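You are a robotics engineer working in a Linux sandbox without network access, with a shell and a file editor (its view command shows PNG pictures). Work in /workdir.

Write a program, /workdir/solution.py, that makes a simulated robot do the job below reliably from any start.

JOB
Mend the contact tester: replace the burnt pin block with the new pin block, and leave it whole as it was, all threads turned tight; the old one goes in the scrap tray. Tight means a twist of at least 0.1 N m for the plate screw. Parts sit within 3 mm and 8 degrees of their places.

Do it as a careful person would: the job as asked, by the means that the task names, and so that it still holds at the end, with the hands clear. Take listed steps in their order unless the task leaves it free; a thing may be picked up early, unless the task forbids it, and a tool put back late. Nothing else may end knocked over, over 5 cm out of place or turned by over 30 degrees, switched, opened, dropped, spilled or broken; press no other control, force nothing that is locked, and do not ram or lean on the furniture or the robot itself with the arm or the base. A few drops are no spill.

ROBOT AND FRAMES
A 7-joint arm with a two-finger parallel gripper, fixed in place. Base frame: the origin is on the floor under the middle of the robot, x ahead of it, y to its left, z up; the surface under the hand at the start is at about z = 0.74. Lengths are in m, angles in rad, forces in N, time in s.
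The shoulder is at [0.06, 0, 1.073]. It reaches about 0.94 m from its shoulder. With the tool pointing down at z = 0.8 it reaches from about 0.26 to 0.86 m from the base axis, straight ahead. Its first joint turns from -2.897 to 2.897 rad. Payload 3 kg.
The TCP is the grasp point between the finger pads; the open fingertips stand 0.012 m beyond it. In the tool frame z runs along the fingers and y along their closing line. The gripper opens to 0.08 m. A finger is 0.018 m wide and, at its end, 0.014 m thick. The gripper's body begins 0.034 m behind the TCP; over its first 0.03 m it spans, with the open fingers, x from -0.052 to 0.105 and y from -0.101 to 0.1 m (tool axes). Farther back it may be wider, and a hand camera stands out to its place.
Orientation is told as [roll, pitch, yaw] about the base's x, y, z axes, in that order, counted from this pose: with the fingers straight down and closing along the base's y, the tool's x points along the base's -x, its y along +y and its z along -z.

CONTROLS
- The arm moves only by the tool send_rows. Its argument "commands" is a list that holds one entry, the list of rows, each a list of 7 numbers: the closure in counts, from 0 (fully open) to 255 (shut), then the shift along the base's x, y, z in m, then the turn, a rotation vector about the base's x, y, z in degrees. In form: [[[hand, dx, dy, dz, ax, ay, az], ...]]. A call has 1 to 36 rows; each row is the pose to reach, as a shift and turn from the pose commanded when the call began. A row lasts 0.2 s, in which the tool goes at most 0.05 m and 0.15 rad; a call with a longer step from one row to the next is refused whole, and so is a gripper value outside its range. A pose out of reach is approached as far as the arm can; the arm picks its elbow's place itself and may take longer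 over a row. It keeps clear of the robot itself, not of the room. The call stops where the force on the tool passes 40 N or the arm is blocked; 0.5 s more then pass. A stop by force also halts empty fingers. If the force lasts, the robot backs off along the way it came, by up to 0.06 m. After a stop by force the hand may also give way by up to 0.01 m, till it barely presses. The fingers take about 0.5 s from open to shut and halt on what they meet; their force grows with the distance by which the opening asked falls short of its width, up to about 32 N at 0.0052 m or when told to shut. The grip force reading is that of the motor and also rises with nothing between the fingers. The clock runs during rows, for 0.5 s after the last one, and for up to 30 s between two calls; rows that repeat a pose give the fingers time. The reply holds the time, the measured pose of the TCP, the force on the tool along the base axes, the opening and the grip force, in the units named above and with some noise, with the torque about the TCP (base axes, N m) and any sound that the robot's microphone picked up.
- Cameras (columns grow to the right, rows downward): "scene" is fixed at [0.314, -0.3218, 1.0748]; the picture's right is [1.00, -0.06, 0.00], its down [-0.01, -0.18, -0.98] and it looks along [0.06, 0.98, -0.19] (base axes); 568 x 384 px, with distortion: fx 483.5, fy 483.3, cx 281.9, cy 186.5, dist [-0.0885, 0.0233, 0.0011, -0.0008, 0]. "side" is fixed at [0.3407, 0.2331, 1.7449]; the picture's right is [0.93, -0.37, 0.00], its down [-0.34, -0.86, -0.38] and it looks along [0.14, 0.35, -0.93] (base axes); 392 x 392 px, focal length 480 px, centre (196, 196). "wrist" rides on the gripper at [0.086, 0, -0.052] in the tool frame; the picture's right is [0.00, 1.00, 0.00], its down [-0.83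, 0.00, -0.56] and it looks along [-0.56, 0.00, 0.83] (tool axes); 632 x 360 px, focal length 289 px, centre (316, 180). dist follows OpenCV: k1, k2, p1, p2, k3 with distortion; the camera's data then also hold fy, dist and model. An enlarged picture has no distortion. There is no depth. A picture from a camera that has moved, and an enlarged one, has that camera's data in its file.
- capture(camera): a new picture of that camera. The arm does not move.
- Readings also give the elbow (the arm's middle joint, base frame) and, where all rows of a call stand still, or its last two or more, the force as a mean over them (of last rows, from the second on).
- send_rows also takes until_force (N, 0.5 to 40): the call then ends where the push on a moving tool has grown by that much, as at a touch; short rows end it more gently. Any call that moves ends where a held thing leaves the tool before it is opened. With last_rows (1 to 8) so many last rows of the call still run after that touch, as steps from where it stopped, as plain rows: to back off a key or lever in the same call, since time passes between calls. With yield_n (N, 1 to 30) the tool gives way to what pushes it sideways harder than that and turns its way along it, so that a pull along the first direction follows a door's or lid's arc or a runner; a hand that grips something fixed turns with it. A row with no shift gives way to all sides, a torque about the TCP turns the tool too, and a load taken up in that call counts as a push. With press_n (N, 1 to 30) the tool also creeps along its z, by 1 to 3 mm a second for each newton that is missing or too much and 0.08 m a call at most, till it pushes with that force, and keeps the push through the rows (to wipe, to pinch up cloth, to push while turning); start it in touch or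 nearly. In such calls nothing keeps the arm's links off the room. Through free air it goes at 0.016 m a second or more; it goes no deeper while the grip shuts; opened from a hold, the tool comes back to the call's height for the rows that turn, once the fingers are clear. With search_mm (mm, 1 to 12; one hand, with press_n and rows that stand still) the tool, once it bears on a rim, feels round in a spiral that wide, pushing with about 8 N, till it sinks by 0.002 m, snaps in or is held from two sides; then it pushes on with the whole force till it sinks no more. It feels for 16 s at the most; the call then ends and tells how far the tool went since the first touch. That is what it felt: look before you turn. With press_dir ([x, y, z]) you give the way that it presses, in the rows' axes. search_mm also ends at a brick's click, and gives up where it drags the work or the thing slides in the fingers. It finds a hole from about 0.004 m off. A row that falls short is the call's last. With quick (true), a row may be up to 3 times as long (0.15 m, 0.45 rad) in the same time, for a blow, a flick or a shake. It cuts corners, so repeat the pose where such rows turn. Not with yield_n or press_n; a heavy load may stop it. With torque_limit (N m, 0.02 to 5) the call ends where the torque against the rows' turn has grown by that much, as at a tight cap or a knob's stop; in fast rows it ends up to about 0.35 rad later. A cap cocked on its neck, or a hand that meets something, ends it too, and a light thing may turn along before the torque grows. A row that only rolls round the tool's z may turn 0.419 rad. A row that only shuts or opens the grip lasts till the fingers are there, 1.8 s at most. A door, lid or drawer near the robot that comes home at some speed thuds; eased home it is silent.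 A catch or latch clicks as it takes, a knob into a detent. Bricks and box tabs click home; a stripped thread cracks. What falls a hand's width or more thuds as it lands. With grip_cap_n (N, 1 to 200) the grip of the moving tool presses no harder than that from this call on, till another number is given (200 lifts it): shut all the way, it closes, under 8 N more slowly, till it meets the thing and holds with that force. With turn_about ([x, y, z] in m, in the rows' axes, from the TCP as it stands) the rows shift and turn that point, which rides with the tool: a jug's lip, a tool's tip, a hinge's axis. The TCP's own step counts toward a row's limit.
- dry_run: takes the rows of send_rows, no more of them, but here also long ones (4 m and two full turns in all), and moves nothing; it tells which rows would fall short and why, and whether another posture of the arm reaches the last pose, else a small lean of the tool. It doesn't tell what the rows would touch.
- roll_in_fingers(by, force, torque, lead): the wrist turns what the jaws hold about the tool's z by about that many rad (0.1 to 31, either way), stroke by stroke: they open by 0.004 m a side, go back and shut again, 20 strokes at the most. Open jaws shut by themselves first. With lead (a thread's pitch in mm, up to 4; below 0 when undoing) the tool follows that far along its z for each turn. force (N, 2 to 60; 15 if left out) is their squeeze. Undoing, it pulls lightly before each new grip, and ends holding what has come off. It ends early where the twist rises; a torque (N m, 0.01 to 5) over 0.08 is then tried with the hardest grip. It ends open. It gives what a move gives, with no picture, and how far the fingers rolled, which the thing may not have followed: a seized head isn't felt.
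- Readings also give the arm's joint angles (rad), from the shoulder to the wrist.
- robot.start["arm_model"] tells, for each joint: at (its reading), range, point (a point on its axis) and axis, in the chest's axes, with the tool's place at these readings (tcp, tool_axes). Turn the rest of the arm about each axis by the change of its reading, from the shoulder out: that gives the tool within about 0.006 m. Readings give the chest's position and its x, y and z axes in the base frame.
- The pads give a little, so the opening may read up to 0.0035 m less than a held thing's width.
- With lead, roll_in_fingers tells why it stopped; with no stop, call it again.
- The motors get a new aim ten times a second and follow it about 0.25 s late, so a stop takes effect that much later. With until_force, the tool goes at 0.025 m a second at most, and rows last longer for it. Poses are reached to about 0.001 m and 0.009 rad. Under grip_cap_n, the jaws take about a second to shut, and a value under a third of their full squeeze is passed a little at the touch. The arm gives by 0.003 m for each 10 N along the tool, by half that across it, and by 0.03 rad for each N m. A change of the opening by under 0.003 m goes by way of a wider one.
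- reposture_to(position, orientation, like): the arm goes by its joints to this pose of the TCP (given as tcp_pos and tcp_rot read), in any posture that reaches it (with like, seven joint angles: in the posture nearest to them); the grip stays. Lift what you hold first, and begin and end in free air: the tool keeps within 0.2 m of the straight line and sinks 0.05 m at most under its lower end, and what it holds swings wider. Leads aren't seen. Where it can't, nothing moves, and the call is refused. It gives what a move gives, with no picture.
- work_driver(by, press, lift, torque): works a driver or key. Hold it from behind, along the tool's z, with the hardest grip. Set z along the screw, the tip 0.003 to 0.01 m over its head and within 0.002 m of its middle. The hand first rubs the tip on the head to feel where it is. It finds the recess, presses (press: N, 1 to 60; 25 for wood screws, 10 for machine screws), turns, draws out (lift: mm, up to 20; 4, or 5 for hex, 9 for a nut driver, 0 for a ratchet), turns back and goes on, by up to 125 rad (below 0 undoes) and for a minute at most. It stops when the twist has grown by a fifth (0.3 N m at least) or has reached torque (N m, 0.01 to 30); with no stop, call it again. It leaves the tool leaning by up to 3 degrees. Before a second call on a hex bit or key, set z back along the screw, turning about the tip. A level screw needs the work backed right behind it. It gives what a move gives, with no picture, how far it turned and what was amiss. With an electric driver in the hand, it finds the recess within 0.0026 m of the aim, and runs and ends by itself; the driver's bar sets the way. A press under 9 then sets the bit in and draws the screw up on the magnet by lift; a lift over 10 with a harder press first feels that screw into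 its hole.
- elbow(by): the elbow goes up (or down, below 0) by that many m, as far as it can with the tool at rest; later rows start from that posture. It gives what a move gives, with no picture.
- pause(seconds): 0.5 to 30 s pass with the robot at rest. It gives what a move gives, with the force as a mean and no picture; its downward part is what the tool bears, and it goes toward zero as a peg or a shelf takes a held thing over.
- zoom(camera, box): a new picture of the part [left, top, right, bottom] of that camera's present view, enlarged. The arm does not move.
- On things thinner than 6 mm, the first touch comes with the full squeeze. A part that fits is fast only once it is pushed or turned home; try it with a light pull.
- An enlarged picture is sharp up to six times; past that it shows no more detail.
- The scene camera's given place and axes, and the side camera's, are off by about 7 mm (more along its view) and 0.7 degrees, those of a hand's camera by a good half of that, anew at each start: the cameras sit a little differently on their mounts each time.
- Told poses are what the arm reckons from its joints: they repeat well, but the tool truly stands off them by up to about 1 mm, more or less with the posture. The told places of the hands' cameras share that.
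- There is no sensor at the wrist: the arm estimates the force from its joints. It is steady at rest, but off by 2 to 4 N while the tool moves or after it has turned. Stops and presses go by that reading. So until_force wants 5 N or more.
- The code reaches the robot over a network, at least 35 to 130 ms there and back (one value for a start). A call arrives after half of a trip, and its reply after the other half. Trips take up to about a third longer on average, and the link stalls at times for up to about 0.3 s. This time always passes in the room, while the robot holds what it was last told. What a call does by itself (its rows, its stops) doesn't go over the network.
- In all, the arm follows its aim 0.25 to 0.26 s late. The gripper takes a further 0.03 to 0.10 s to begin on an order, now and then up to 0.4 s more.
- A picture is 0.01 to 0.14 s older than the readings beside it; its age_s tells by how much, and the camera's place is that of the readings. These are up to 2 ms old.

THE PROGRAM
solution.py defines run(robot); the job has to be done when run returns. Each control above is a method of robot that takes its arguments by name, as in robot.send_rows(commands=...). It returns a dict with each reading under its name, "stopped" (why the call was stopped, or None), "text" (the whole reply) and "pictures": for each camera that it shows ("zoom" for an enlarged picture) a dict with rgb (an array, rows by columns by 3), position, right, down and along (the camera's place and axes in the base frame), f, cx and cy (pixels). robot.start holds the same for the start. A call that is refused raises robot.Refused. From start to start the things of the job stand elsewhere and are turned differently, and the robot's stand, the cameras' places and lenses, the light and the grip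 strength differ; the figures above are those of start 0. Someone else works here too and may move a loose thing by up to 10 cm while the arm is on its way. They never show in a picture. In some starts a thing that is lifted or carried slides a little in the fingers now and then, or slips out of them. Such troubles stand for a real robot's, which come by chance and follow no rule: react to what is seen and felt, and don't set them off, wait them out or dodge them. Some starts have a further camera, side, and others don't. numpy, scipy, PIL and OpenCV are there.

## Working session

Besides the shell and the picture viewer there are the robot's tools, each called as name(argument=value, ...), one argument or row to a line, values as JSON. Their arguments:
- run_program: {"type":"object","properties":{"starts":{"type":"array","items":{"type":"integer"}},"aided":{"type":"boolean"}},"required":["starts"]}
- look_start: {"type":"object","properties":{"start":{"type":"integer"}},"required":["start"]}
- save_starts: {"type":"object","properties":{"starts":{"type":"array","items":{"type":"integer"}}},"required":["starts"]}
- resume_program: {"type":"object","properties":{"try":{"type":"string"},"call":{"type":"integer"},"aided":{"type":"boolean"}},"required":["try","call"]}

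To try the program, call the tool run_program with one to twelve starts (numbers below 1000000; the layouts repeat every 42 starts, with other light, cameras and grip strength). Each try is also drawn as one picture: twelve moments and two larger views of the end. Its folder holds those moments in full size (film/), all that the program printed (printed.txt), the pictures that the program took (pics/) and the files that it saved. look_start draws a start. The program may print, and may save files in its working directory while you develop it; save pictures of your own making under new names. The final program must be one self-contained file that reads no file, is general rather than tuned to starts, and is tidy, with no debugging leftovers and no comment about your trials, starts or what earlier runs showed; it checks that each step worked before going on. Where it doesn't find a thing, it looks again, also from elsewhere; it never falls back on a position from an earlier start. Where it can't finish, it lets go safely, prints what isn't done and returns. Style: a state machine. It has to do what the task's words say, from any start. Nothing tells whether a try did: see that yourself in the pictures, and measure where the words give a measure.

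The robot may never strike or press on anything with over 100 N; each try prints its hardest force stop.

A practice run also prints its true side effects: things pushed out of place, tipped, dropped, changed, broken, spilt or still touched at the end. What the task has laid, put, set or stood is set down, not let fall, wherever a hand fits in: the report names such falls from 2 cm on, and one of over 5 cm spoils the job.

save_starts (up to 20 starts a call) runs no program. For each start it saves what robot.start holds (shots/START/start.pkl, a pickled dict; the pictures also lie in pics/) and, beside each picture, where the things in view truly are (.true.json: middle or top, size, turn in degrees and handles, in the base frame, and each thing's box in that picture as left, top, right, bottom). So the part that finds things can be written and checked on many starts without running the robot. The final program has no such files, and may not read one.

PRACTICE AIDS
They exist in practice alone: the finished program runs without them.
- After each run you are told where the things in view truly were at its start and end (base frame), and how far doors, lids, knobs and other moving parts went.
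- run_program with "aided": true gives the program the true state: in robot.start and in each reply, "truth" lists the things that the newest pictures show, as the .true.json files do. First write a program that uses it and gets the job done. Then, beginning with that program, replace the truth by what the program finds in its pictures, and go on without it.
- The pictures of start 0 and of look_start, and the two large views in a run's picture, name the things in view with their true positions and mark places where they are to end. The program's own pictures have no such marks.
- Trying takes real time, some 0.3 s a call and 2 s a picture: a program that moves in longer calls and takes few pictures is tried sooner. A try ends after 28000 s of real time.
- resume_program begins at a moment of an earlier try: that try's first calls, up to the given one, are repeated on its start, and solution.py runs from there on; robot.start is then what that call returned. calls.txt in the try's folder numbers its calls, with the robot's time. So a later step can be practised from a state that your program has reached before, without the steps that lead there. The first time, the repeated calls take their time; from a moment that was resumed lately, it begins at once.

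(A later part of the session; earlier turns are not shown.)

run_program(
  starts=[38,4,5,7,18,20,34,36,39,35,16,22],
)

```text
start 38: the program ran to its end; ended at 615 s after 262 calls; force stops 0; side effects: none; picture: runs/023_start38/film.png
truly, at the start (base frame, m): new pin block middle [0.944, 0.075, 0.758], turned 93.0 degrees; keeper plate middle [0.822, 0.145, 0.8], turned -90.0 degrees; brass spacer middle [0.822, 0.217, 0.811], turned -90.0 degrees; nest plate middle [0.822, 0.145, 0.831], turned -90.0 degrees; burnt pin block middle [0.822, 0.121, 0.798], turned -90.0 degrees; scrap tray top [0.762, -0.055, 0.744], turned -94.0 degrees
truly, at the end (base frame, m): new pin block middle [0.943, 0.095, 0.758], turned 92.0 degrees; keeper plate middle [0.592, 0.146, 0.744], turned -90.0 degrees; brass spacer middle [0.712, 0.305, 0.747], turned -90.0 degrees; brass spacer middle [0.672, -0.015, 0.747], turned -90.0 degrees; nest plate middle [0.692, 0.145, 0.752], turned -90.0 degrees; plate screw middle [0.691, 0.217, 0.75], turned -49.0 degrees; plate screw middle [0.691, 0.073, 0.75], turned -56.0 degrees; burnt pin block middle [0.763, -0.056, 0.762], turned 176.0 degrees; scrap tray top [0.762, -0.055, 0.744], turned -94.0 degrees; electric cross screwdriver middle [0.893, -0.059, 0.899], turned 38.0 degrees; way bar (green end pushed in: it drives in; red: o middle [0.896, -0.062, 0.848], slid to 0.005 (shut -0.005, open 0.005); cross screwdriver middle [0.892, -0.144, 0.841], turned -90.0 degrees; electric cross screwdriver shaft middle [0.892, -0.058, 0.795], turned to 8110.9 degrees (shut 0.0, open 360.0); scrap tray middle [0.762, -0.055, 0.752], turned -94.0 degrees; leaflet middle [1.16, 0.24, 0.873], turned -88.0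 degrees
truly, parts that move: way bar (green end pushed in: it drives in; red: o slides from -5 (shut) to 5 (open) mm: 5 at the start, -5 to 5 on the way, 5 at the end; electric cross screwdriver shaft turns from 0 (shut) to 360 (open) degrees: 0 at the start, 0 to 8110.9 on the way, 8110.9 at the end
Trying to fit the new pin block, the keeper plate, the spacers and the nest plate: there is no way to take hold of the new pin block as it lies.
Trying to push a part out into the open: there is no way to get at the new pin block.
Trying to push a part out into the open: there is no way to get at the new pin block.
Trying to push a part out into the open: there is no way to get at the new pin block.
Trying to push a part out into the open: there is no way to get at the new pin block.
Trying to push a part out into the open: there is no way to get at the new pin block.
Trying to push a part out into the open: there is no way to get at the new pin block.
Not done: fit the new pin block, the keeper plate, the spacers and the nest plate; tighten the plate screws; put the driver back as it stood; inspect the work.
sim 615 real 2216 cpu 1276 pics 60

start 4: the program ran to its end; ended at 1036 s after 503 calls; force stops 0; side effects: none; picture: runs/023_start4/film.png
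truly, at the start (base frame, m): new pin block middle [0.516, 0.537, 0.758], turned -7.0 degrees; keeper plate middle [0.585, 0.578, 0.8], turned -45.0 degrees; brass spacer middle [0.534, 0.629, 0.811], turned -45.0 degrees; nest plate middle [0.585, 0.578, 0.831], turned -45.0 degrees; plate screw middle [0.534, 0.629, 0.822], turned -45.0 degrees; burnt pin block middle [0.601, 0.561, 0.798], turned -45.0 degrees; scrap tray top [0.684, 0.394, 0.744], turned -49.0 degrees
truly, at the end (base frame, m): new pin block middle [0.516, 0.537, 0.758], turned -7.0 degrees; keeper plate middle [0.585, 0.578, 0.8], turned -45.0 degrees; brass spacer middle [0.534, 0.629, 0.811], turned -45.0 degrees; brass spacer middle [0.561, 0.472, 0.75], turned -131.0 degrees; nest plate middle [0.45, 0.444, 0.752], turned -45.0 degrees; plate screw middle [0.399, 0.495, 0.75], turned 146.0 degrees; plate screw middle [0.501, 0.393, 0.75], turned -102.0 degrees; burnt pin block middle [0.601, 0.561, 0.798], turned -45.0 degrees; scrap tray top [0.684, 0.394, 0.744], turned -49.0 degrees; electric cross screwdriver middle [0.781, 0.485, 0.899], turned 90.0 degrees; way bar (green end pushed in: it drives in; red: o middle [0.784, 0.485, 0.848], slid to 0.005 (shut -0.005, open 0.005); cross screwdriver middle [0.838, 0.423, 0.841], turned -45.0 degrees; electric cross screwdriver shaft middle [0.778, 0.484, 0.795], turned to 9157.0 degrees (shut 0.0, open 360.0); scrap tray middle [0.684, 0.394, 0.752], turned -49.0 degrees; leaflet middle [0.732, 0.787, 0.873], turned -44.0 degrees
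truly, parts that move: way bar (green end pushed in: it drives in; red: o slides from -5 (shut) to 5 (open) mm: 5 at the start, -5 to 5 on the way, 5 at the end; electric cross screwdriver shaft turns from 0 (shut) to 360 (open) degrees: 0 at the start, 0 to 9157.1 on the way, 9157 at the end
Trying to take off the nest plate, the spacers and the keeper plate: the first spacer is no longer in the fingers.
Trying to take off the nest plate, the spacers and the keeper plate: the hand did not arrive (stopped in row 3: the held thing left the tool; the commanded pose is now the measured one).
Trying to take off the nest plate, the spacers and the keeper plate: there is no way to take hold of the first spacer as it lies.
Trying to push a part out into the open: the first spacer is not to be seen.
Trying to push a part out into the open: the first spacer is not to be seen.
Trying to push a part out into the open: the first spacer is not to be seen.
Trying to push a part out into the open: the first spacer is not to be seen.
Trying to push a part out into the open: the first spacer is not to be seen.
Trying to push a part out into the open: the first spacer is not to be seen.
Not done: take off the nest plate, the spacers and the keeper plate; put the burnt pin block in the scrap tray; fit the new pin block, the keeper plate, the spacers and the nest plate; tighten the plate screws; put the driver back as it stood; inspect the work.
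sim 1036 real 1418 cpu 125 pics 216

start 5: the simulator could not run this start; take another

start 7: the program ran to its end; ended at 814 s after 376 calls; force stops 1, the hardest at 40 N; side effects: none; picture: runs/023_start7/film.png
truly, at the start (base frame, m): new pin block middle [0.43, 0.639, 0.758], turned -157.0 degrees; keeper plate middle [0.514, 0.436, 0.8], turned -45.0 degrees; brass spacer middle [0.463, 0.487, 0.811], turned -45.0 degrees; nest plate middle [0.514, 0.436, 0.831], turned -45.0 degrees; burnt pin block middle [0.531, 0.42, 0.798], turned -45.0 degrees; scrap tray top [0.491, 0.32, 0.744], turned 143.0 degrees; scrap tray middle [0.491, 0.32, 0.752], turned 143.0 degrees
truly, at the end (base frame, m): new pin block middle [0.531, 0.42, 0.798], turned -45.0 degrees; keeper plate middle [0.514, 0.437, 0.8], turned -45.0 degrees; brass spacer middle [0.463, 0.488, 0.811], turned -69.0 degrees; nest plate middle [0.515, 0.437, 0.83], turned -45.0 degrees; plate screw middle [0.463, 0.487, 0.822], turned -42.0 degrees; plate screw middle [0.565, 0.386, 0.822], turned -170.0 degrees; burnt pin block middle [0.492, 0.321, 0.762], turned -127.0 degrees; scrap tray top [0.491, 0.32, 0.744], turned 143.0 degrees; electric cross screwdriver middle [0.704, 0.343, 0.899], turned -53.0 degrees; scrap tray middle [0.491, 0.32, 0.752], turned 143.0 degrees; way bar (green end pushed in: it drives in; red: o middle [0.701, 0.34, 0.848], slid to 0.005 (shut -0.005, open 0.005); cross screwdriver middle [0.768, 0.282, 0.841], turned -45.0 degrees; screw stand middle [0.397, 0.596, 0.749], turned -45.0 degrees
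truly, parts that move: way bar (green end pushed in: it drives in; red: o slides from -5 (shut) to 5 (open) mm: 5 at the start, -5 to 5 on the way, 5 at the end; electric cross screwdriver shaft turns from 0 (shut) to 360 (open) degrees: 0 at the start, 0 to 8348.8 on the way, 1819 at the end
Trying to take off the nest plate, the spacers and the keeper plate: the keeper plate is not where it was set down.
Trying to fit the new pin block, the keeper plate, the spacers and the nest plate: the second spacer is no longer in the fingers.
The contact tester is mended.
sim 814 real 777 cpu 42 pics 89

start 18: the program ran to its end; ended at 2210 s after 863 calls; force stops 0; side effects: none; picture: runs/023_start18/film.png
truly, at the start (base frame, m): new pin block middle [0.564, 0.65, 0.758], turned -91.0 degrees; keeper plate middle [0.514, 0.578, 0.8], turned -45.0 degrees; brass spacer middle [0.463, 0.629, 0.811], turned -45.0 degrees; nest plate middle [0.514, 0.578, 0.831], turned -45.0 degrees; plate screw middle [0.463, 0.629, 0.822], turned -45.0 degrees; plate screw middle [0.565, 0.527, 0.822], turned -45.0 degrees; burnt pin block middle [0.53, 0.561, 0.798], turned -45.0 degrees; scrap tray top [0.613, 0.394, 0.744], turned -49.0 degrees; scrap tray middle [0.613, 0.394, 0.752], turned -49.0 degrees; electric cross screwdriver middle [0.706, 0.484, 0.899], turned -45.0 degrees; way bar (green end pushed in: it drives in; red: o middle [0.703, 0.48, 0.848], slid to 0.005 (shut -0.005, open 0.005); cross screwdriver middle [0.768, 0.423, 0.841], turned -45.0 degrees
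truly, at the end (base frame, m): new pin block middle [0.467, 0.704, 0.758], turned -99.0 degrees; keeper plate middle [0.352, 0.414, 0.744], turned -45.0 degrees; brass spacer middle [0.323, 0.613, 0.747], turned -45.0 degrees; brass spacer middle [0.505, 0.343, 0.747], turned -44.0 degrees; nest plate middle [0.423, 0.486, 0.752], turned -45.0 degrees; plate screw middle [0.371, 0.535, 0.75], turned 176.0 degrees; plate screw middle [0.473, 0.434, 0.75], turned 144.0 degrees; burnt pin block middle [0.613, 0.395, 0.762], turned -139.0 degrees; scrap tray top [0.613, 0.394, 0.744], turned -49.0 degrees; electric cross screwdriver middle [0.708, 0.484, 0.899], turned 68.0 degrees; way bar (green end pushed in: it drives in; red: o middle [0.712, 0.482, 0.848], slid to 0.005 (shut -0.005, open 0.005); cross screwdriver middle [0.768, 0.423, 0.841], turned -45.0 degrees; electric cross screwdriver shaft middle [0.707, 0.484, 0.795], turned to 7751.2 degrees (shut 0.0, open 360.0); scrap tray middle [0.613, 0.394, 0.752], turned -49.0 degrees; leaflet middle [0.765, 0.712, 0.873], turned -49.0 degrees
truly, parts that move: way bar (green end pushed in: it drives in; red: o slides from -5 (shut) to 5 (open) mm: 5 at the start, -5 to 5 on the way, 5 at the end; electric cross screwdriver shaft turns from 0 (shut) to 360 (open) degrees: 0 at the start, 0 to 7751.2 on the way, 7751.2 at the end
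Trying to fit the new pin block, the keeper plate, the spacers and the nest plate: there is no way to take hold of the new pin block as it lies.
Trying to push a part out into the open: the new pin block is not to be seen.
Trying to push a part out into the open: the new pin block is not to be seen.
Trying to push a part out into the open: the new pin block is not to be seen.
Trying to push a part out into the open: the new pin block is not to be seen.
Trying to push a part out into the open: the new pin block is not to be seen.
Trying to push a part out into the open: there is no way to get at the new pin block.
Trying to push a part out into the open: there is no way to get at the new pin block.
Not done: fit the new pin block, the keeper plate, the spacers and the nest plate; tighten the plate screws; put the driver back as it stood; inspect the work.
sim 2210 real 5099 cpu 2414 pics 408

start 20: the program ran to its end; ended at 771 s after 368 calls; force stops 0; side effects: none; picture: runs/023_start20/film.png
truly, at the start (base frame, m): new pin block middle [0.413, 0.577, 0.758], turned -138.0 degrees; keeper plate middle [0.479, 0.613, 0.8], turned -45.0 degrees; brass spacer middle [0.428, 0.664, 0.811], turned -45.0 degrees; nest plate middle [0.479, 0.613, 0.831], turned -45.0 degrees; plate screw middle [0.428, 0.664, 0.822], turned -45.0 degrees; burnt pin block middle [0.495, 0.596, 0.798], turned -45.0 degrees; scrap tray top [0.578, 0.429, 0.744], turned -49.0 degrees
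truly, at the end (base frame, m): new pin block middle [0.496, 0.597, 0.798], turned -45.0 degrees; keeper plate middle [0.478, 0.614, 0.8], turned -45.0 degrees; brass spacer middle [0.428, 0.664, 0.811], turned -45.0 degrees; nest plate middle [0.479, 0.614, 0.83], turned -45.0 degrees; plate screw middle [0.428, 0.664, 0.822], turned 88.0 degrees; plate screw middle [0.53, 0.562, 0.822], turned 35.0 degrees; burnt pin block middle [0.579, 0.431, 0.762], turned -140.0 degrees; scrap tray top [0.578, 0.429, 0.744], turned -49.0 degrees; electric cross screwdriver middle [0.673, 0.52, 0.899], turned -37.0 degrees; way bar (green end pushed in: it drives in; red: o middle [0.67, 0.516, 0.849], slid to 0.005 (shut -0.005, open 0.005); scrap tray middle [0.578, 0.429, 0.752], turned -49.0 degrees; electric cross screwdriver shaft middle [0.672, 0.519, 0.795], turned to 3157.9 degrees (shut 0.0, open 360.0); cross screwdriver middle [0.732, 0.458, 0.841], turned -45.0 degrees; screw stand middle [0.362, 0.772, 0.749], turned -45.0 degrees
truly, parts that move: way bar (green end pushed in: it drives in; red: o slides from -5 (shut) to 5 (open) mm: 5 at the start, -5 to 5 on the way, 5 at the end; electric cross screwdriver shaft turns from 0 (shut) to 360 (open) degrees: 0 at the start, 0 to 10182.4 on the way, 3157.9 at the end
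The contact tester is mended.
sim 771 real 779 cpu 39 pics 83

start 34: the program ran to its end; ended at 723 s after 335 calls; force stops 2, the hardest at 40 N; side effects: none; picture: runs/023_start34/film.png
truly, at the start (base frame, m): new pin block middle [0.525, 0.616, 0.758], turned 144.0 degrees; keeper plate middle [0.443, 0.578, 0.8], turned -45.0 degrees; brass spacer middle [0.392, 0.629, 0.811], turned -45.0 degrees; nest plate middle [0.443, 0.578, 0.831], turned -45.0 degrees; plate screw middle [0.392, 0.629, 0.822], turned -45.0 degrees; plate screw middle [0.494, 0.527, 0.822], turned -45.0 degrees; burnt pin block middle [0.46, 0.561, 0.798], turned -45.0 degrees; scrap tray top [0.419, 0.448, 0.744], turned 111.0 degrees; scrap tray middle [0.419, 0.448, 0.752], turned 111.0 degrees
truly, at the end (base frame, m): new pin block middle [0.46, 0.561, 0.798], turned 135.0 degrees; keeper plate middle [0.443, 0.578, 0.8], turned -45.0 degrees; brass spacer middle [0.392, 0.628, 0.811], turned -46.0 degrees; nest plate middle [0.443, 0.578, 0.83], turned -45.0 degrees; plate screw middle [0.392, 0.629, 0.822], turned 28.0 degrees; plate screw middle [0.494, 0.527, 0.822], turned -25.0 degrees; burnt pin block middle [0.42, 0.448, 0.762], turned -129.0 degrees; scrap tray top [0.419, 0.448, 0.744], turned 111.0 degrees; electric cross screwdriver middle [0.635, 0.482, 0.899], turned -43.0 degrees; scrap tray middle [0.419, 0.448, 0.752], turned 111.0 degrees; way bar (green end pushed in: it drives in; red: o middle [0.632, 0.48, 0.848], slid to 0.005 (shut -0.005, open 0.005); cross screwdriver middle [0.697, 0.423, 0.841], turned -45.0 degrees; screw stand middle [0.327, 0.737, 0.749], turned -45.0 degrees
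truly, parts that move: way bar (green end pushed in: it drives in; red: o slides from -5 (shut) to 5 (open) mm: 5 at the start, -5 to 5 on the way, 5 at the end; electric cross screwdriver shaft turns from 0 (shut) to 360 (open) degrees: 0 at the start, 0 to 7987.1 on the way, 946.5 at the end
The contact tester is mended.
sim 723 real 735 cpu 34 pics 77

start 36: the program ran to its end; ended at 725 s after 327 calls; force stops 2, the hardest at 40 N; side effects: none; picture: runs/023_start36/film.png
truly, at the start (base frame, m): new pin block middle [0.409, 0.505, 0.758], turned -108.0 degrees; keeper plate middle [0.514, 0.507, 0.8], turned -45.0 degrees; brass spacer middle [0.463, 0.558, 0.811], turned -45.0 degrees; nest plate middle [0.514, 0.507, 0.831], turned -45.0 degrees; plate screw middle [0.463, 0.558, 0.822], turned -45.0 degrees; plate screw middle [0.565, 0.456, 0.822], turned -45.0 degrees; burnt pin block middle [0.531, 0.49, 0.798], turned -45.0 degrees; scrap tray top [0.613, 0.323, 0.744], turned -49.0 degrees; screw stand middle [0.397, 0.666, 0.749], turned -45.0 degrees; electric cross screwdriver middle [0.706, 0.413, 0.899], turned -45.0 degrees; way bar (green end pushed in: it drives in; red: o middle [0.703, 0.409, 0.848], slid to 0.005 (shut -0.005, open 0.005)
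truly, at the end (base frame, m): new pin block middle [0.53, 0.491, 0.798], turned -45.0 degrees; keeper plate middle [0.514, 0.507, 0.8], turned -45.0 degrees; brass spacer middle [0.463, 0.559, 0.811], turned -45.0 degrees; nest plate middle [0.514, 0.507, 0.83], turned -45.0 degrees; plate screw middle [0.463, 0.558, 0.822], turned 16.0 degrees; plate screw middle [0.565, 0.456, 0.822], turned -34.0 degrees; burnt pin block middle [0.614, 0.323, 0.762], turned -139.0 degrees; scrap tray top [0.613, 0.323, 0.744], turned -49.0 degrees; electric cross screwdriver middle [0.707, 0.41, 0.899], turned -51.0 degrees; way bar (green end pushed in: it drives in; red: o middle [0.703, 0.408, 0.848], slid to 0.005 (shut -0.005, open 0.005); scrap tray middle [0.613, 0.323, 0.752], turned -49.0 degrees; cross screwdriver middle [0.768, 0.352, 0.841], turned -45.0 degrees; screw stand middle [0.397, 0.666, 0.749], turned -45.0 degrees
truly, parts that move: way bar (green end pushed in: it drives in; red: o slides from -5 (shut) to 5 (open) mm: 5 at the start, -5 to 5 on the way, 5 at the end; electric cross screwdriver shaft turns from 0 (shut) to 360 (open) degrees: 0 at the start, 0 to 9361.2 on the way, 3972.7 at the end
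The contact tester is mended.
sim 725 real 688 cpu 34 pics 77

start 39: the program ran to its end; ended at 881 s after 420 calls; force stops 0; side effects: none; picture: runs/023_start39/film.png
truly, at the start (base frame, m): new pin block middle [0.5, 0.549, 0.758], turned 113.0 degrees; keeper plate middle [0.585, 0.578, 0.8], turned -45.0 degrees; brass spacer middle [0.534, 0.629, 0.811], turned -45.0 degrees; nest plate middle [0.585, 0.578, 0.831], turned -45.0 degrees; plate screw middle [0.534, 0.629, 0.822], turned -45.0 degrees; plate screw middle [0.636, 0.527, 0.822], turned -45.0 degrees; burnt pin block middle [0.601, 0.561, 0.798], turned -45.0 degrees; scrap tray top [0.674, 0.435, 0.744], turned -134.0 degrees; scrap tray middle [0.674, 0.435, 0.752], turned -134.0 degrees; electric cross screwdriver middle [0.777, 0.483, 0.899], turned -45.0 degrees; screw stand middle [0.468, 0.737, 0.749], turned -45.0 degrees; way bar (green end pushed in: it drives in; red: o middle [0.773, 0.48, 0.848], slid to 0.005 (shut -0.005, open 0.005)
truly, at the end (base frame, m): new pin block middle [0.601, 0.561, 0.798], turned 135.0 degrees; keeper plate middle [0.585, 0.577, 0.8], turned -45.0 degrees; brass spacer middle [0.534, 0.628, 0.811], turned 0.0 degrees; brass spacer middle [0.635, 0.527, 0.811], turned -46.0 degrees; nest plate middle [0.585, 0.578, 0.83], turned -45.0 degrees; plate screw middle [0.534, 0.629, 0.822], turned -12.0 degrees; plate screw middle [0.636, 0.527, 0.822], turned -15.0 degrees; burnt pin block middle [0.675, 0.435, 0.762], turned 167.0 degrees; scrap tray top [0.674, 0.435, 0.744], turned -133.0 degrees; electric cross screwdriver middle [0.777, 0.486, 0.899], turned -45.0 degrees; way bar (green end pushed in: it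 drives in; red: o middle [0.774, 0.482, 0.849], slid to 0.005 (shut -0.005, open 0.005); scrap tray middle [0.674, 0.435, 0.752], turned -133.0 degrees; cross screwdriver middle [0.838, 0.423, 0.841], turned -45.0 degrees; screw stand middle [0.468, 0.737, 0.749], turned -45.0 degrees
truly, parts that move: way bar (green end pushed in: it drives in; red: o slides from -5 (shut) to 5 (open) mm: 5 at the start, -5 to 5 on the way, 5 at the end; electric cross screwdriver shaft turns from 0 (shut) to 360 (open) degrees: 0 at the start, 0 to 8622.2 on the way, 1888.9 at the end
The contact tester is mended.
sim 881 real 893 cpu 46 pics 89

start 35: the program ran to its end; ended at 855 s after 394 calls; force stops 7, the hardest at 40 N; side effects: none; picture: runs/023_start35/film.png
truly, at the start (base frame, m): new pin block middle [0.134, 0.5, 0.758], turned 177.0 degrees; keeper plate middle [0.443, 0.507, 0.8], turned -45.0 degrees; brass spacer middle [0.392, 0.558, 0.811], turned -45.0 degrees; nest plate middle [0.443, 0.507, 0.831], turned -45.0 degrees; plate screw middle [0.392, 0.558, 0.822], turned -45.0 degrees; burnt pin block middle [0.46, 0.491, 0.798], turned -45.0 degrees; scrap tray top [0.542, 0.323, 0.744], turned -49.0 degrees
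truly, at the end (base frame, m): new pin block middle [0.46, 0.491, 0.798], turned 136.0 degrees; keeper plate middle [0.443, 0.507, 0.8], turned -45.0 degrees; brass spacer middle [0.392, 0.559, 0.811], turned -46.0 degrees; nest plate middle [0.443, 0.507, 0.83], turned -45.0 degrees; plate screw middle [0.392, 0.558, 0.822], turned -113.0 degrees; plate screw middle [0.494, 0.456, 0.822], turned -101.0 degrees; burnt pin block middle [0.543, 0.325, 0.762], turned -139.0 degrees; scrap tray top [0.542, 0.323, 0.744], turned -49.0 degrees; electric cross screwdriver middle [0.634, 0.412, 0.899], turned -45.0 degrees; way bar (green end pushed in: it drives in; red: o middle [0.631, 0.409, 0.848], slid to 0.005 (shut -0.005, open 0.005); scrap tray middle [0.542, 0.323, 0.752], turned -49.0 degrees; electric cross screwdriver shaft middle [0.635, 0.414, 0.795], turned to -3773.2 degrees (shut 0.0, open 360.0); cross screwdriver middle [0.697, 0.353, 0.841], turned -45.0 degrees; screw stand middle [0.326, 0.666, 0.749], turned -45.0 degrees
truly, parts that move: way bar (green end pushed in: it drives in; red: o slides from -5 (shut) to 5 (open) mm: 5 at the start, -5 to 5 on the way, 5 at the end; electric cross screwdriver shaft turns from 0 (shut) to 360 (open) degrees: 0 at the start, -3773.2 to 8102.7 on the way, -3773.2 at the end
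Trying to fit the new pin block, the keeper plate, the spacers and the nest plate: the new pin block is no longer in the fingers.
Trying to tighten the plate screws: the screw did not come tight.
Trying to tighten the plate screws: something holds the hand down.
Trying to tighten the plate screws: something holds the hand down.
The contact tester is mended.
sim 854 real 968 cpu 54 pics 95

start 16: the program ran to its end; ended at 900 s after 418 calls; force stops 0; side effects: none; picture: runs/023_start16/film.png
truly, at the start (base frame, m): new pin block middle [0.249, 0.778, 0.758], turned 135.0 degrees; keeper plate middle [0.514, 0.648, 0.8], turned -45.0 degrees; brass spacer middle [0.463, 0.699, 0.811], turned -45.0 degrees; nest plate middle [0.514, 0.648, 0.831], turned -45.0 degrees; plate screw middle [0.463, 0.699, 0.822], turned -45.0 degrees; burnt pin block middle [0.531, 0.632, 0.798], turned -45.0 degrees; scrap tray top [0.613, 0.465, 0.744], turned -49.0 degrees
truly, at the end (base frame, m): new pin block middle [0.531, 0.632, 0.798], turned 135.0 degrees; keeper plate middle [0.514, 0.648, 0.8], turned -45.0 degrees; brass spacer middle [0.463, 0.7, 0.811], turned -44.0 degrees; nest plate middle [0.515, 0.648, 0.831], turned -45.0 degrees; plate screw middle [0.468, 0.698, 0.833], turned -132.0 degrees; burnt pin block middle [0.614, 0.466, 0.762], turned -139.0 degrees; scrap tray top [0.613, 0.465, 0.744], turned -49.0 degrees; electric cross screwdriver middle [0.709, 0.554, 0.899], turned 83.0 degrees; way bar (green end pushed in: it drives in; red: o middle [0.713, 0.554, 0.848], slid to 0.005 (shut -0.005, open 0.005); cross screwdriver middle [0.768, 0.494, 0.841], turned -45.0 degrees; electric cross screwdriver shaft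 middle [0.707, 0.555, 0.795], turned to -7282.4 degrees (shut 0.0, open 360.0); scrap tray middle [0.613, 0.465, 0.752], turned -49.0 degrees; leaflet middle [0.744, 0.842, 0.873], turned -34.0 degrees
truly, parts that move: way bar (green end pushed in: it drives in; red: o slides from -5 (shut) to 5 (open) mm: 5 at the start, -5 to 5 on the way, 5 at the end; electric cross screwdriver shaft turns from 0 (shut) to 360 (open) degrees: 0 at the start, -7282.4 to 8976.3 on the way, -7282.4 at the end
Trying to take off the nest plate, the spacers and the keeper plate: the keeper plate is no longer in the fingers.
Trying to take off the nest plate, the spacers and the keeper plate: the hand did not arrive (stopped in row 3: the held thing left the tool; the commanded pose is now the measured one).
Trying to tighten the plate screws: the screw did not come tight.
Trying to tighten the plate screws: the screw did not come tight.
Trying to tighten the plate screws: the screw did not come tight.
Trying to tighten the plate screws: something holds the hand down.
Trying to tighten the plate screws: the screw did not come tight.
Trying to tighten the plate screws: something holds the hand down.
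Not done: tighten the plate screws; put the driver back as it stood; inspect the work.
sim 900 real 973 cpu 51 pics 87

start 22: the program ran to its end; ended at 767 s after 358 calls; force stops 2, the hardest at 40 N; side effects: none; picture: runs/023_start22/film.png
truly, at the start (base frame, m): new pin block middle [0.263, 0.768, 0.758], turned -32.0 degrees; keeper plate middle [0.479, 0.542, 0.8], turned -45.0 degrees; brass spacer middle [0.428, 0.593, 0.811], turned -45.0 degrees; nest plate middle [0.479, 0.542, 0.831], turned -45.0 degrees; burnt pin block middle [0.495, 0.526, 0.798], turned -45.0 degrees; scrap tray top [0.578, 0.359, 0.744], turned -49.0 degrees; scrap tray middle [0.578, 0.359, 0.752], turned -49.0 degrees; electric cross screwdriver middle [0.671, 0.448, 0.899], turned -45.0 degrees; cross screwdriver middle [0.732, 0.388, 0.841], turned -45.0 degrees
truly, at the end (base frame, m): new pin block middle [0.495, 0.526, 0.798], turned -45.0 degrees; keeper plate middle [0.478, 0.542, 0.8], turned -45.0 degrees; brass spacer middle [0.427, 0.594, 0.811], turned -45.0 degrees; nest plate middle [0.479, 0.543, 0.83], turned -45.0 degrees; plate screw middle [0.428, 0.593, 0.822], turned 22.0 degrees; plate screw middle [0.53, 0.491, 0.822], turned 98.0 degrees; burnt pin block middle [0.579, 0.359, 0.762], turned -139.0 degrees; scrap tray top [0.578, 0.359, 0.744], turned -49.0 degrees; electric cross screwdriver middle [0.672, 0.451, 0.899], turned -45.0 degrees; way bar (green end pushed in: it drives in; red: o middle [0.668, 0.447, 0.849], slid to 0.005 (shut -0.005, open 0.005); scrap tray middle [0.578, 0.359, 0.752], turned -49.0 degrees; cross screwdriver middle [0.732, 0.388, 0.841], turned -45.0 degrees; screw stand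 middle [0.362, 0.701, 0.749], turned -45.0 degrees
truly, parts that move: way bar (green end pushed in: it drives in; red: o slides from -5 (shut) to 5 (open) mm: 5 at the start, -5 to 5 on the way, 5 at the end; electric cross screwdriver shaft turns from 0 (shut) to 360 (open) degrees: 0 at the start, 0 to 8438.6 on the way, 2707.6 at the end
Trying to put the burnt pin block in the scrap tray: the fingers did not close on the burnt pin block.
The contact tester is mended.
sim 767 real 739 cpu 34 pics 81
```

```bash
cd /workdir; wc -l src/*.py; cat src/00_head.py src/10_shape.py src/20_hand.py
```

```text
  122 src/00_head.py
  137 src/10_shape.py
  169 src/20_hand.py
  246 src/30_view.py
  122 src/40_things.py
  209 src/50_scene.py
  129 src/60_pilot.py
  146 src/65_lookout.py
  103 src/70_handler.py
  266 src/80_driver.py
  264 src/90_job.py
 1913 total
"""Mend the contact tester: swap its burnt pin block for the new one.

The job runs as a state machine (class Job). Things are located by fitting their edges in
the wrist camera's pictures. A pose is a 4 x 4 matrix in the base frame, lengths are in m.
"""
from collections import namedtuple
from contextlib import suppress
from enum import Enum
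from functools import cached_property, lru_cache
from itertools import product

import cv2
import numpy as np
from scipy.spatial.transform import Rotation

DEG = np.pi / 180
MM = 0.001
TABLE = 0.74
SHOULDER = np.array([0.06, 0.0, 1.073])
WIDEST = 0.08


class Setback(Exception):
    """A step did not have the result it should have."""


class Awkward(Setback):
    """A thing lies so that no grasp serves."""

    def __init__(self, thing):
        super().__init__(f"there is no way to take hold of the {thing.name} as it lies")
        self.thing = thing


# ---------------------------------------------------------------- poses

def shift(x=0.0, y=0.0, z=0.0):
    pose = np.eye(4)
    pose[:3, 3] = x, y, z
    return pose


def turn(x=0.0, y=0.0, z=0.0):
    pose = np.eye(4)
    pose[:3, :3] = cv2.Rodrigues(np.array([x, y, z], float))[0]
    return pose


def flat(x, y, z, yaw):
    return shift(x, y, z) @ turn(z=yaw)


def nudge(six):
    return shift(*six[:3]) @ turn(*six[3:6])


def inv(pose):
    back = np.eye(4)
    back[:3, :3] = pose[:3, :3].T
    back[:3, 3] = -pose[:3, :3].T @ pose[:3, 3]
    return back


def apply(pose, points):
    return np.asarray(points, float) @ pose[:3, :3].T + pose[:3, 3]


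def place_of(pose):
    return pose[:3, 3].copy()


def moved_to(pose, place):
    return shift(*(place - place_of(pose))) @ pose


def raised(pose, height):
    return shift(z=height) @ pose


def swung(pose, about, yaw):
    return flat(*about, yaw) @ shift(*-about) @ pose


def rotvec(pose):
    return Rotation.from_matrix(pose[:3, :3]).as_rotvec()


def yaw_of(pose):
    """The turn about the vertical that remains once the pose's lean is taken out."""
    return np.arctan2(pose[1, 0] - pose[0, 1], pose[0, 0] + pose[1, 1])


def tilt_of(pose):
    return np.arccos(np.clip(pose[2, 2], -1, 1))


def bearing_of(place):
    return np.arctan2(place[1] - SHOULDER[1], place[0] - SHOULDER[0])


def wrap(angle, period=2 * np.pi):
    return (angle + period / 2) % period - period / 2


def norm(vectors):
    return np.linalg.norm(vectors, axis=-1)


def unit(vectors):
    return vectors / (norm(vectors)[..., None] + 1e-12)


def spread(span, step):
    """Evenly spaced values from -span to span, with zero among them."""
    count = int(np.ceil(span / step - 1e-9))
    return np.linspace(-span, span, 2 * count + 1) if count else np.zeros(1)


def grid(span_x, span_y, step):
    return np.array(list(product(spread(span_x, step), spread(span_y, step), [0.0])))


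# ---------------------------------------------------------------- shapes

class Shape:
    """A rigid thing, given in mm.

    boxes: (x0, x1, y0, y1, z0, z1), then the radii of the level and the upright edges, if any;
    rods: upright (x, y, radius, z0, z1);
    rings: rims of holes (x, y, radius, z, +1 if seen from above or -1 if from below);
    lines: level edges (x0, y0, x1, y1, z, +1 or -1 likewise), with a wall's face to their right;
    bulk: boxes (x0, x1, y0, y1, z0, z1) that take up room but show no edges.
    """

    def __init__(self, boxes=(), rods=(), rings=(), lines=(), bulk=(), step=2.5):
        self.boxes = np.array([(*box, 0, 0)[:8] for box in boxes], float).reshape(-1, 8) * MM
        self.rods = np.array(rods, float).reshape(-1, 5) * MM
        self.solids = np.vstack([self.boxes[:, :6], np.array(bulk, float).reshape(-1, 6) * MM])
        self.step = step * MM
        self.hulls = np.array([*self.solids, *[(x - r, x + r, y - r, y + r, z0, z1)
                                               for x, y, r, z0, z1 in self.rods]])
        self.low, self.high = self.hulls[:, 0::2].min(0), self.hulls[:, 1::2].max(0)
        self.middle, self.radius = (self.low + self.high) / 2, norm(self.high - self.low) / 2
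        self.corners = np.array(list(product(*zip(self.low, self.high))))
        rings = np.array(rings, float).reshape(-1, 5) * [MM, MM, MM, MM, 1]
        lines = np.array(lines, float).reshape(-1, 6) * [MM, MM, MM, MM, MM, 1]
        self.holes = np.unique(rings[:, :2], axis=0)
        self.rims = np.array([*self._box_rims(), *self._round_rims(rings),
                               *self._line_rims(lines)]).reshape(-1, 13)
        self._flanks = np.array([(x, y, z, side * radius) for x, y, radius, z0, z1 in self.rods
                                 for z in self._along(z0, z1) for side in (1, -1)]).reshape(-1, 4)

    # A rim sample is its place, its direction, the normals of its two faces and its radius.

    def _along(self, start, end):
        count = max(2, int(np.linalg.norm(end - start) / self.step))
        return np.linspace(start, end, count + 2)[1:-1]

    def _box_rims(self):
        axes = np.eye(3)
        for box, a in product(self.boxes, range(3)):
            radius, corner = box[6:] if a < 2 else box[:5:-1]
            ends = box[:6].reshape(3, 2) + np.outer(np.where(axes[a], corner, radius), [1, -1])
            b, c = (a + 1) % 3, (a + 2) % 3
            for along, i, j in product(self._along(*ends[a]), (0, 1), (0, 1)):
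                point = axes[a] * along + axes[b] * ends[b, i] + axes[c] * ends[c, j]
                yield [*point, *axes[a], *axes[b] * (2 * i - 1), *axes[c] * (2 * j - 1), radius]

    def _round_rims(self, rings):
        circles = [(*ring, 0) for ring in rings]
        for x, y, radius, z0, z1 in self.rods:
            circles += [(x, y, radius, z0, -1, 1), (x, y, radius, z1, 1, 1)]
        for x, y, radius, z, facing, outer in circles:
            count = max(16, int(2 * np.pi * radius / self.step))
            for angle in np.arange(count) * 2 * np.pi / count:
                c, s = np.cos(angle), np.sin(angle)
                yield [x + radius * c, y + radius * s, z, -s, c, 0,
                       0, 0, facing, c * outer, s * outer, 0, 0]

    def _line_rims(self, lines):
        for x0, y0, x1, y1, z, facing in lines:
            c, s = unit(np.array([x1 - x0, y1 - y0]))
            for point in self._along(np.array([x0, y0, z]), np.array([x1, y1, z])):
                yield [*point, c, s, 0, 0, 0, facing, s, -c, 0, 0]

    def edges(self, eye):
        """The points and directions of the edges that face the eye."""
        point, tangent, one, two, radius = np.split(self.rims, [3, 6, 9, 12], axis=1)
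        sight = unit(eye - point)
        sees_one, sees_two = (sight * one).sum(1) > 0.02, (sight * two).sum(1) > 0.02
        inner = sees_one & sees_two
        outward = unit(np.cross(tangent, sight))
        outward *= np.sign((outward * (one + two)).sum(1))[:, None]
        outward[inner] = unit(one + two)[inner]
        sharp = (sees_one | sees_two) & ~(inner & (radius[:, 0] > 1.5 * MM))
        toward = (eye - self._flanks[:, :3]) * [1, 1, 0]
        size = self._flanks[:, 3:]
        near = np.clip(np.abs(size) / (norm(toward)[:, None] + 1e-9), 0, 1)
        across = np.cross([0, 0, 1.0], unit(toward)) * np.sqrt(1 - near ** 2)
        flank = self._flanks[:, :3] + size * across + np.abs(size) * near * unit(toward)
        flank = flank[near[:, 0] < 1]
        return (np.vstack([(point + radius * outward)[sharp], flank]),
                np.vstack([tangent[sharp], np.tile([0, 0, 1.0], (len(flank), 1))]))

    def hides(self, eye, points, grow):
        """Which of the points lie behind this shape, seen from the eye."""
        ray = eye - points
        ray = np.where(np.abs(ray) < 1e-9, 1e-9, ray)

        def crosses(low, high):
            one, two = (low - points) / ray, (high - points) / ray
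            enter, leave = np.minimum(one, two).max(1), np.maximum(one, two).min(1)
            return (enter < leave) & (leave > 0) & (enter < 1)

        hidden = np.zeros(len(points), bool)
        if not crosses(self.low - grow, self.high + grow).any():
            return hidden
        for box in self.boxes:
            margin = grow - 0.45 * box[7]
            hidden |= crosses(box[0:6:2] - margin, box[1:6:2] + margin)
        for x, y, radius, z0, z1 in self.rods:
            offset = points[:, :2] - [x, y]
            a, b = (ray[:, :2] ** 2).sum(1), (ray[:, :2] * offset).sum(1)
            square = b * b - a * ((offset ** 2).sum(1) - (radius + grow) ** 2)
            root = np.sqrt(np.maximum(square, 0))
            ends = (np.array([[z0 - grow], [z1 + grow]]) - points[:, 2]) / ray[:, 2]
            enter = np.maximum((-b - root) / a, ends.min(0))
            leave = np.minimum((-b + root) / a, ends.max(0))
            hidden |= (square > 0) & (enter < leave) & (leave > 0) & (enter < 1)
        return hidden

    def distance(self, points):
        """How far each point is from the shape; zero or less inside it."""
        nearest = np.full(len(points), np.inf)
        for box in self.solids:
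            outside = np.maximum(box[0::2] - points, points - box[1::2])
            nearest = np.minimum(nearest, norm(np.maximum(outside, 0)) + np.minimum(outside.max(1), 0))
        for x, y, radius, z0, z1 in self.rods:
            outside = np.column_stack([norm(points[:, :2] - [x, y]) - radius,
                                       np.maximum(z0 - points[:, 2], points[:, 2] - z1)])
            nearest = np.minimum(nearest, norm(np.maximum(outside, 0)) + np.minimum(outside.max(1), 0))
        return nearest

    @lru_cache(maxsize=None)
    def skin(self, spacing):
        """Points spread over the shape's surface."""
        def ticks(low, high):
            return np.linspace(low, high, int(np.ceil((high - low) / spacing)) + 1)

        points = []
        for box in self.solids:
            grid = np.array(list(product(*[ticks(*ends) for ends in box.reshape(3, 2)])))
            points += list(grid[((grid == box[0::2]) | (grid == box[1::2])).any(1)])
        for x, y, radius, z0, z1 in self.rods:
            points += [(x + radius * np.cos(arc / radius), y + radius * np.sin(arc / radius), z)
                       for arc, z in product(ticks(0, 2 * np.pi * radius), ticks(z0, z1))]
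        return np.array(points)


# ---------------------------------------------------------------- the hand and its reach

DOWN = np.diag([-1.0, 1.0, -1.0, 1.0])
CAMERA_PITCH = 34.22 * DEG
CAMERA_PLACE = np.array([0.0864, 0.0, -0.0517])
CAMERA = shift(*CAMERA_PLACE) @ turn(y=-CAMERA_PITCH) @ turn(z=90 * DEG)
PALM = Shape(rods=[(0, 0, 46, -150, -105)],
             bulk=[(-20, 20, -102, 102, -60, -35), (-28, 28, -102, 102, -105, -60), (-31, 31, -86, 0, -141, -105),
                   (-8, 8, 0, 100, -122, -105), (-52, -28, -16, 16, -81, -47), (76, 112, -14, 14, -84, -47),
                   (28, 90, -6, 6, -100, -68)])
WRIST = Shape(rods=[(0, 0, 55, -280, -150)])


@lru_cache(maxsize=None)
def fingers(opening_mm, room=0):
    inner = opening_mm / 2
    return Shape([(-half - room, half + room, *sorted([side * inner, side * (inner + thick + room)]), z0, z1)
                  for half, thick, z0, z1 in [(9, 14, -6, 12), (10, 21, -18, -6), (11, 27, -35, -18)]
                  for side in (1, -1)], step=50)


@lru_cache(maxsize=None)
def hand_spheres(opening_mm, room):
    """The hand as points in the tool frame, each with the room that it needs round it."""
    parts = [(fingers(opening_mm, room).skin(5 * MM), 0.0),
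             (PALM.skin(10 * MM), 3.5 * MM), (WRIST.skin(20 * MM), 12 * MM)]
    return (np.vstack([points for points, _ in parts]),
            np.concatenate([np.full(len(points), need) for points, need in parts]))


def hand_pose(place, yaw, tilt=0.0):
    """Fingers down, camera behind as seen along the yaw; a tilt points the fingers ahead."""
    return flat(*place, yaw) @ turn(y=-tilt) @ DOWN


def camera_pose(place, yaw, pitch):
    """The hand pose that puts the camera at a place, looking ahead by pitch from straight down."""
    return hand_pose(place, yaw, pitch - CAMERA_PITCH) @ shift(*-CAMERA_PLACE)


def hand_yaw(pose):
    """The hand's yaw, counted the way round that the last joint can turn."""
    middle = bearing_of(place_of(pose)) + 45 * DEG
    return middle + wrap(yaw_of(pose @ DOWN) - middle)


def in_reach(pose, spare=0.0):
    shoulder = apply(inv(pose), SHOULDER) + [0, 0, 0.207]
    stretch = np.hypot(norm(shoulder[:2]) - 0.088, shoulder[2])
    twist = hand_yaw(pose) - bearing_of(place_of(pose))
    return 0.24 < stretch < 0.7175 - spare and -100 * DEG < twist < 190 * DEG


def drawn_in(pose, distance):
    bearing = bearing_of(place_of(pose))
    return shift(-distance * np.cos(bearing), -distance * np.sin(bearing)) @ pose


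def between(start, end, fractions):
    """Poses on the straight way from one hand pose to another."""
    def split(pose):
        yaw = hand_yaw(pose)
        return np.array([*place_of(pose), yaw, *rotvec(turn(z=-yaw) @ pose @ DOWN)])

    first, last = split(start), split(end)
    return [flat(*mix[:4]) @ turn(*mix[4:]) @ DOWN for mix in first + np.outer(fractions, last - first)]


def steps_between(start, end, stride, swing):
    middle = between(start, end, [0.5])[0]
    angle = norm(rotvec(inv(start) @ middle)) + norm(rotvec(inv(middle) @ end))
    return max(1, int(np.ceil(max(norm(place_of(end) - place_of(start)) / stride, angle / swing))))


class Arm:
    """Moves the arm, keeps its latest readings and carries the held thing's pose along."""

    ROW_TIME, MOST_ROWS = 0.2, 36
    RISE, SINK, CREEP = 0.025, 0.015, 0.004

    def __init__(self, robot):
        self.robot = robot
        self.held, self.hold = None, None
        self.bias = self.lag = np.eye(4)
        self.read(robot.start)
        self.gap = self.opening

    def read(self, reply):
        turned = Rotation.from_euler("xyz", reply["tcp_rot"]).as_rotvec()
        self.told = shift(*reply["tcp_pos"]) @ turn(*turned) @ DOWN
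        self.force = np.array(reply["ft_force"], float)
        self.twist = reply["wrist_torque"][2]
        self.opening = reply["opening"]
        self.stopped = reply.get("stopped")
        self.reckon(self.bias @ self.told)

    def reckon(self, pose):
        """Takes this as the hand's pose, and counts later readings from it."""
        self.pose, self.bias = pose, pose @ inv(self.told)
        if self.held:
            self.held.pose = pose @ self.hold

    @property
    def aim(self):
        """The pose that the motors were last given; the hand lags a little behind it."""
        return self.pose @ self.lag

    def miss(self, pose):
        """How far the hand is from a pose; a turn counts as it would 0.1 m from the fingers."""
        return norm(place_of(pose) - place_of(self.pose)) + 0.1 * norm(rotvec(inv(pose) @ self.pose))

    def send(self, poses, **options):
        """Runs through the poses, one to a row. Tells whether nothing stopped it."""
        closure = round(255 * (1 - np.clip(self.gap / WIDEST, 0, 1)))
        for first in range(0, len(poses), self.MOST_ROWS):
            some, aim = poses[first:first + self.MOST_ROWS], self.aim
            rows = [[closure, *(place_of(pose) - place_of(aim)).tolist(), *(rotvec(pose @ inv(aim)) / DEG).tolist()]
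                    for pose in some]
            self.read(self.robot.send_rows(commands=[rows], **options))
            arrived = not self.stopped and "press_n" not in options and self.miss(some[-1]) < 1.6 * MM
            self.lag = inv(self.pose) @ between(self.pose, some[-1], [0.75 * arrived])[0]
            if self.held and self.opening < self.gap + 1.5 * MM:
                lost, self.held = self.held, None
                lost.lose()
                raise Setback(f"the {lost.name} is no longer in the fingers")
            if self.stopped:
                return False
        return True

    def follow(self, waypoints, speed):
        """Goes through free air from waypoint to waypoint, starting and ending each leg gently."""
        poses = [self.aim]
        for end in waypoints:
            count = steps_between(poses[-1], end, speed * self.ROW_TIME, 0.12)
            pace = np.cumsum([0.5] + [1] * (count - 1) + [0.4, 0.1])
            poses += between(poses[-1], end, pace / pace[-1])
        if not self.send(poses[1:]) or self.miss(waypoints[-1]) > 8 * MM:
            raise Setback(f"the hand did not arrive ({self.stopped or 'it fell short'})")

    def settle(self, pose):
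        """Takes up a pose close by with care."""
        for _ in range(2):
            if self.miss(pose) > 1.3 * MM:
                self.follow([pose], 0.03)

    def feel(self, end, force=10, creep=4 * MM):
        """Goes slowly to a pose, slower still at the end, or as far as a firm touch."""
        rest, rising = self.force, end[2, 3] > self.pose[2, 3] + 5 * MM
        for _ in range(6):
            before, way = self.miss(end), norm(place_of(end) - place_of(self.pose))
            poses = [self.aim]
            brake = between(self.pose, end, [1 - creep / max(way, creep, 1e-9)])[0]
            for stop, speed in [(brake, self.RISE if rising else self.SINK), (end, self.CREEP)]:
                count = steps_between(poses[-1], stop, speed * self.ROW_TIME, 0.1)
                poses += between(poses[-1], stop, np.arange(1, count + 1) / count)
            if self.send(poses[1:], until_force=force):
                return True
            if norm(self.force - rest) > 0.8 * force or before - self.miss(end) < 0.2 * MM:
                break
        return False

    def grip(self, gap):
        self.gap = gap
        self.send([self.aim] * 2)

    def press(self, force, rows):
        return self.send([self.aim] * rows, press_n=force, press_dir=[0, 0, -1])
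```

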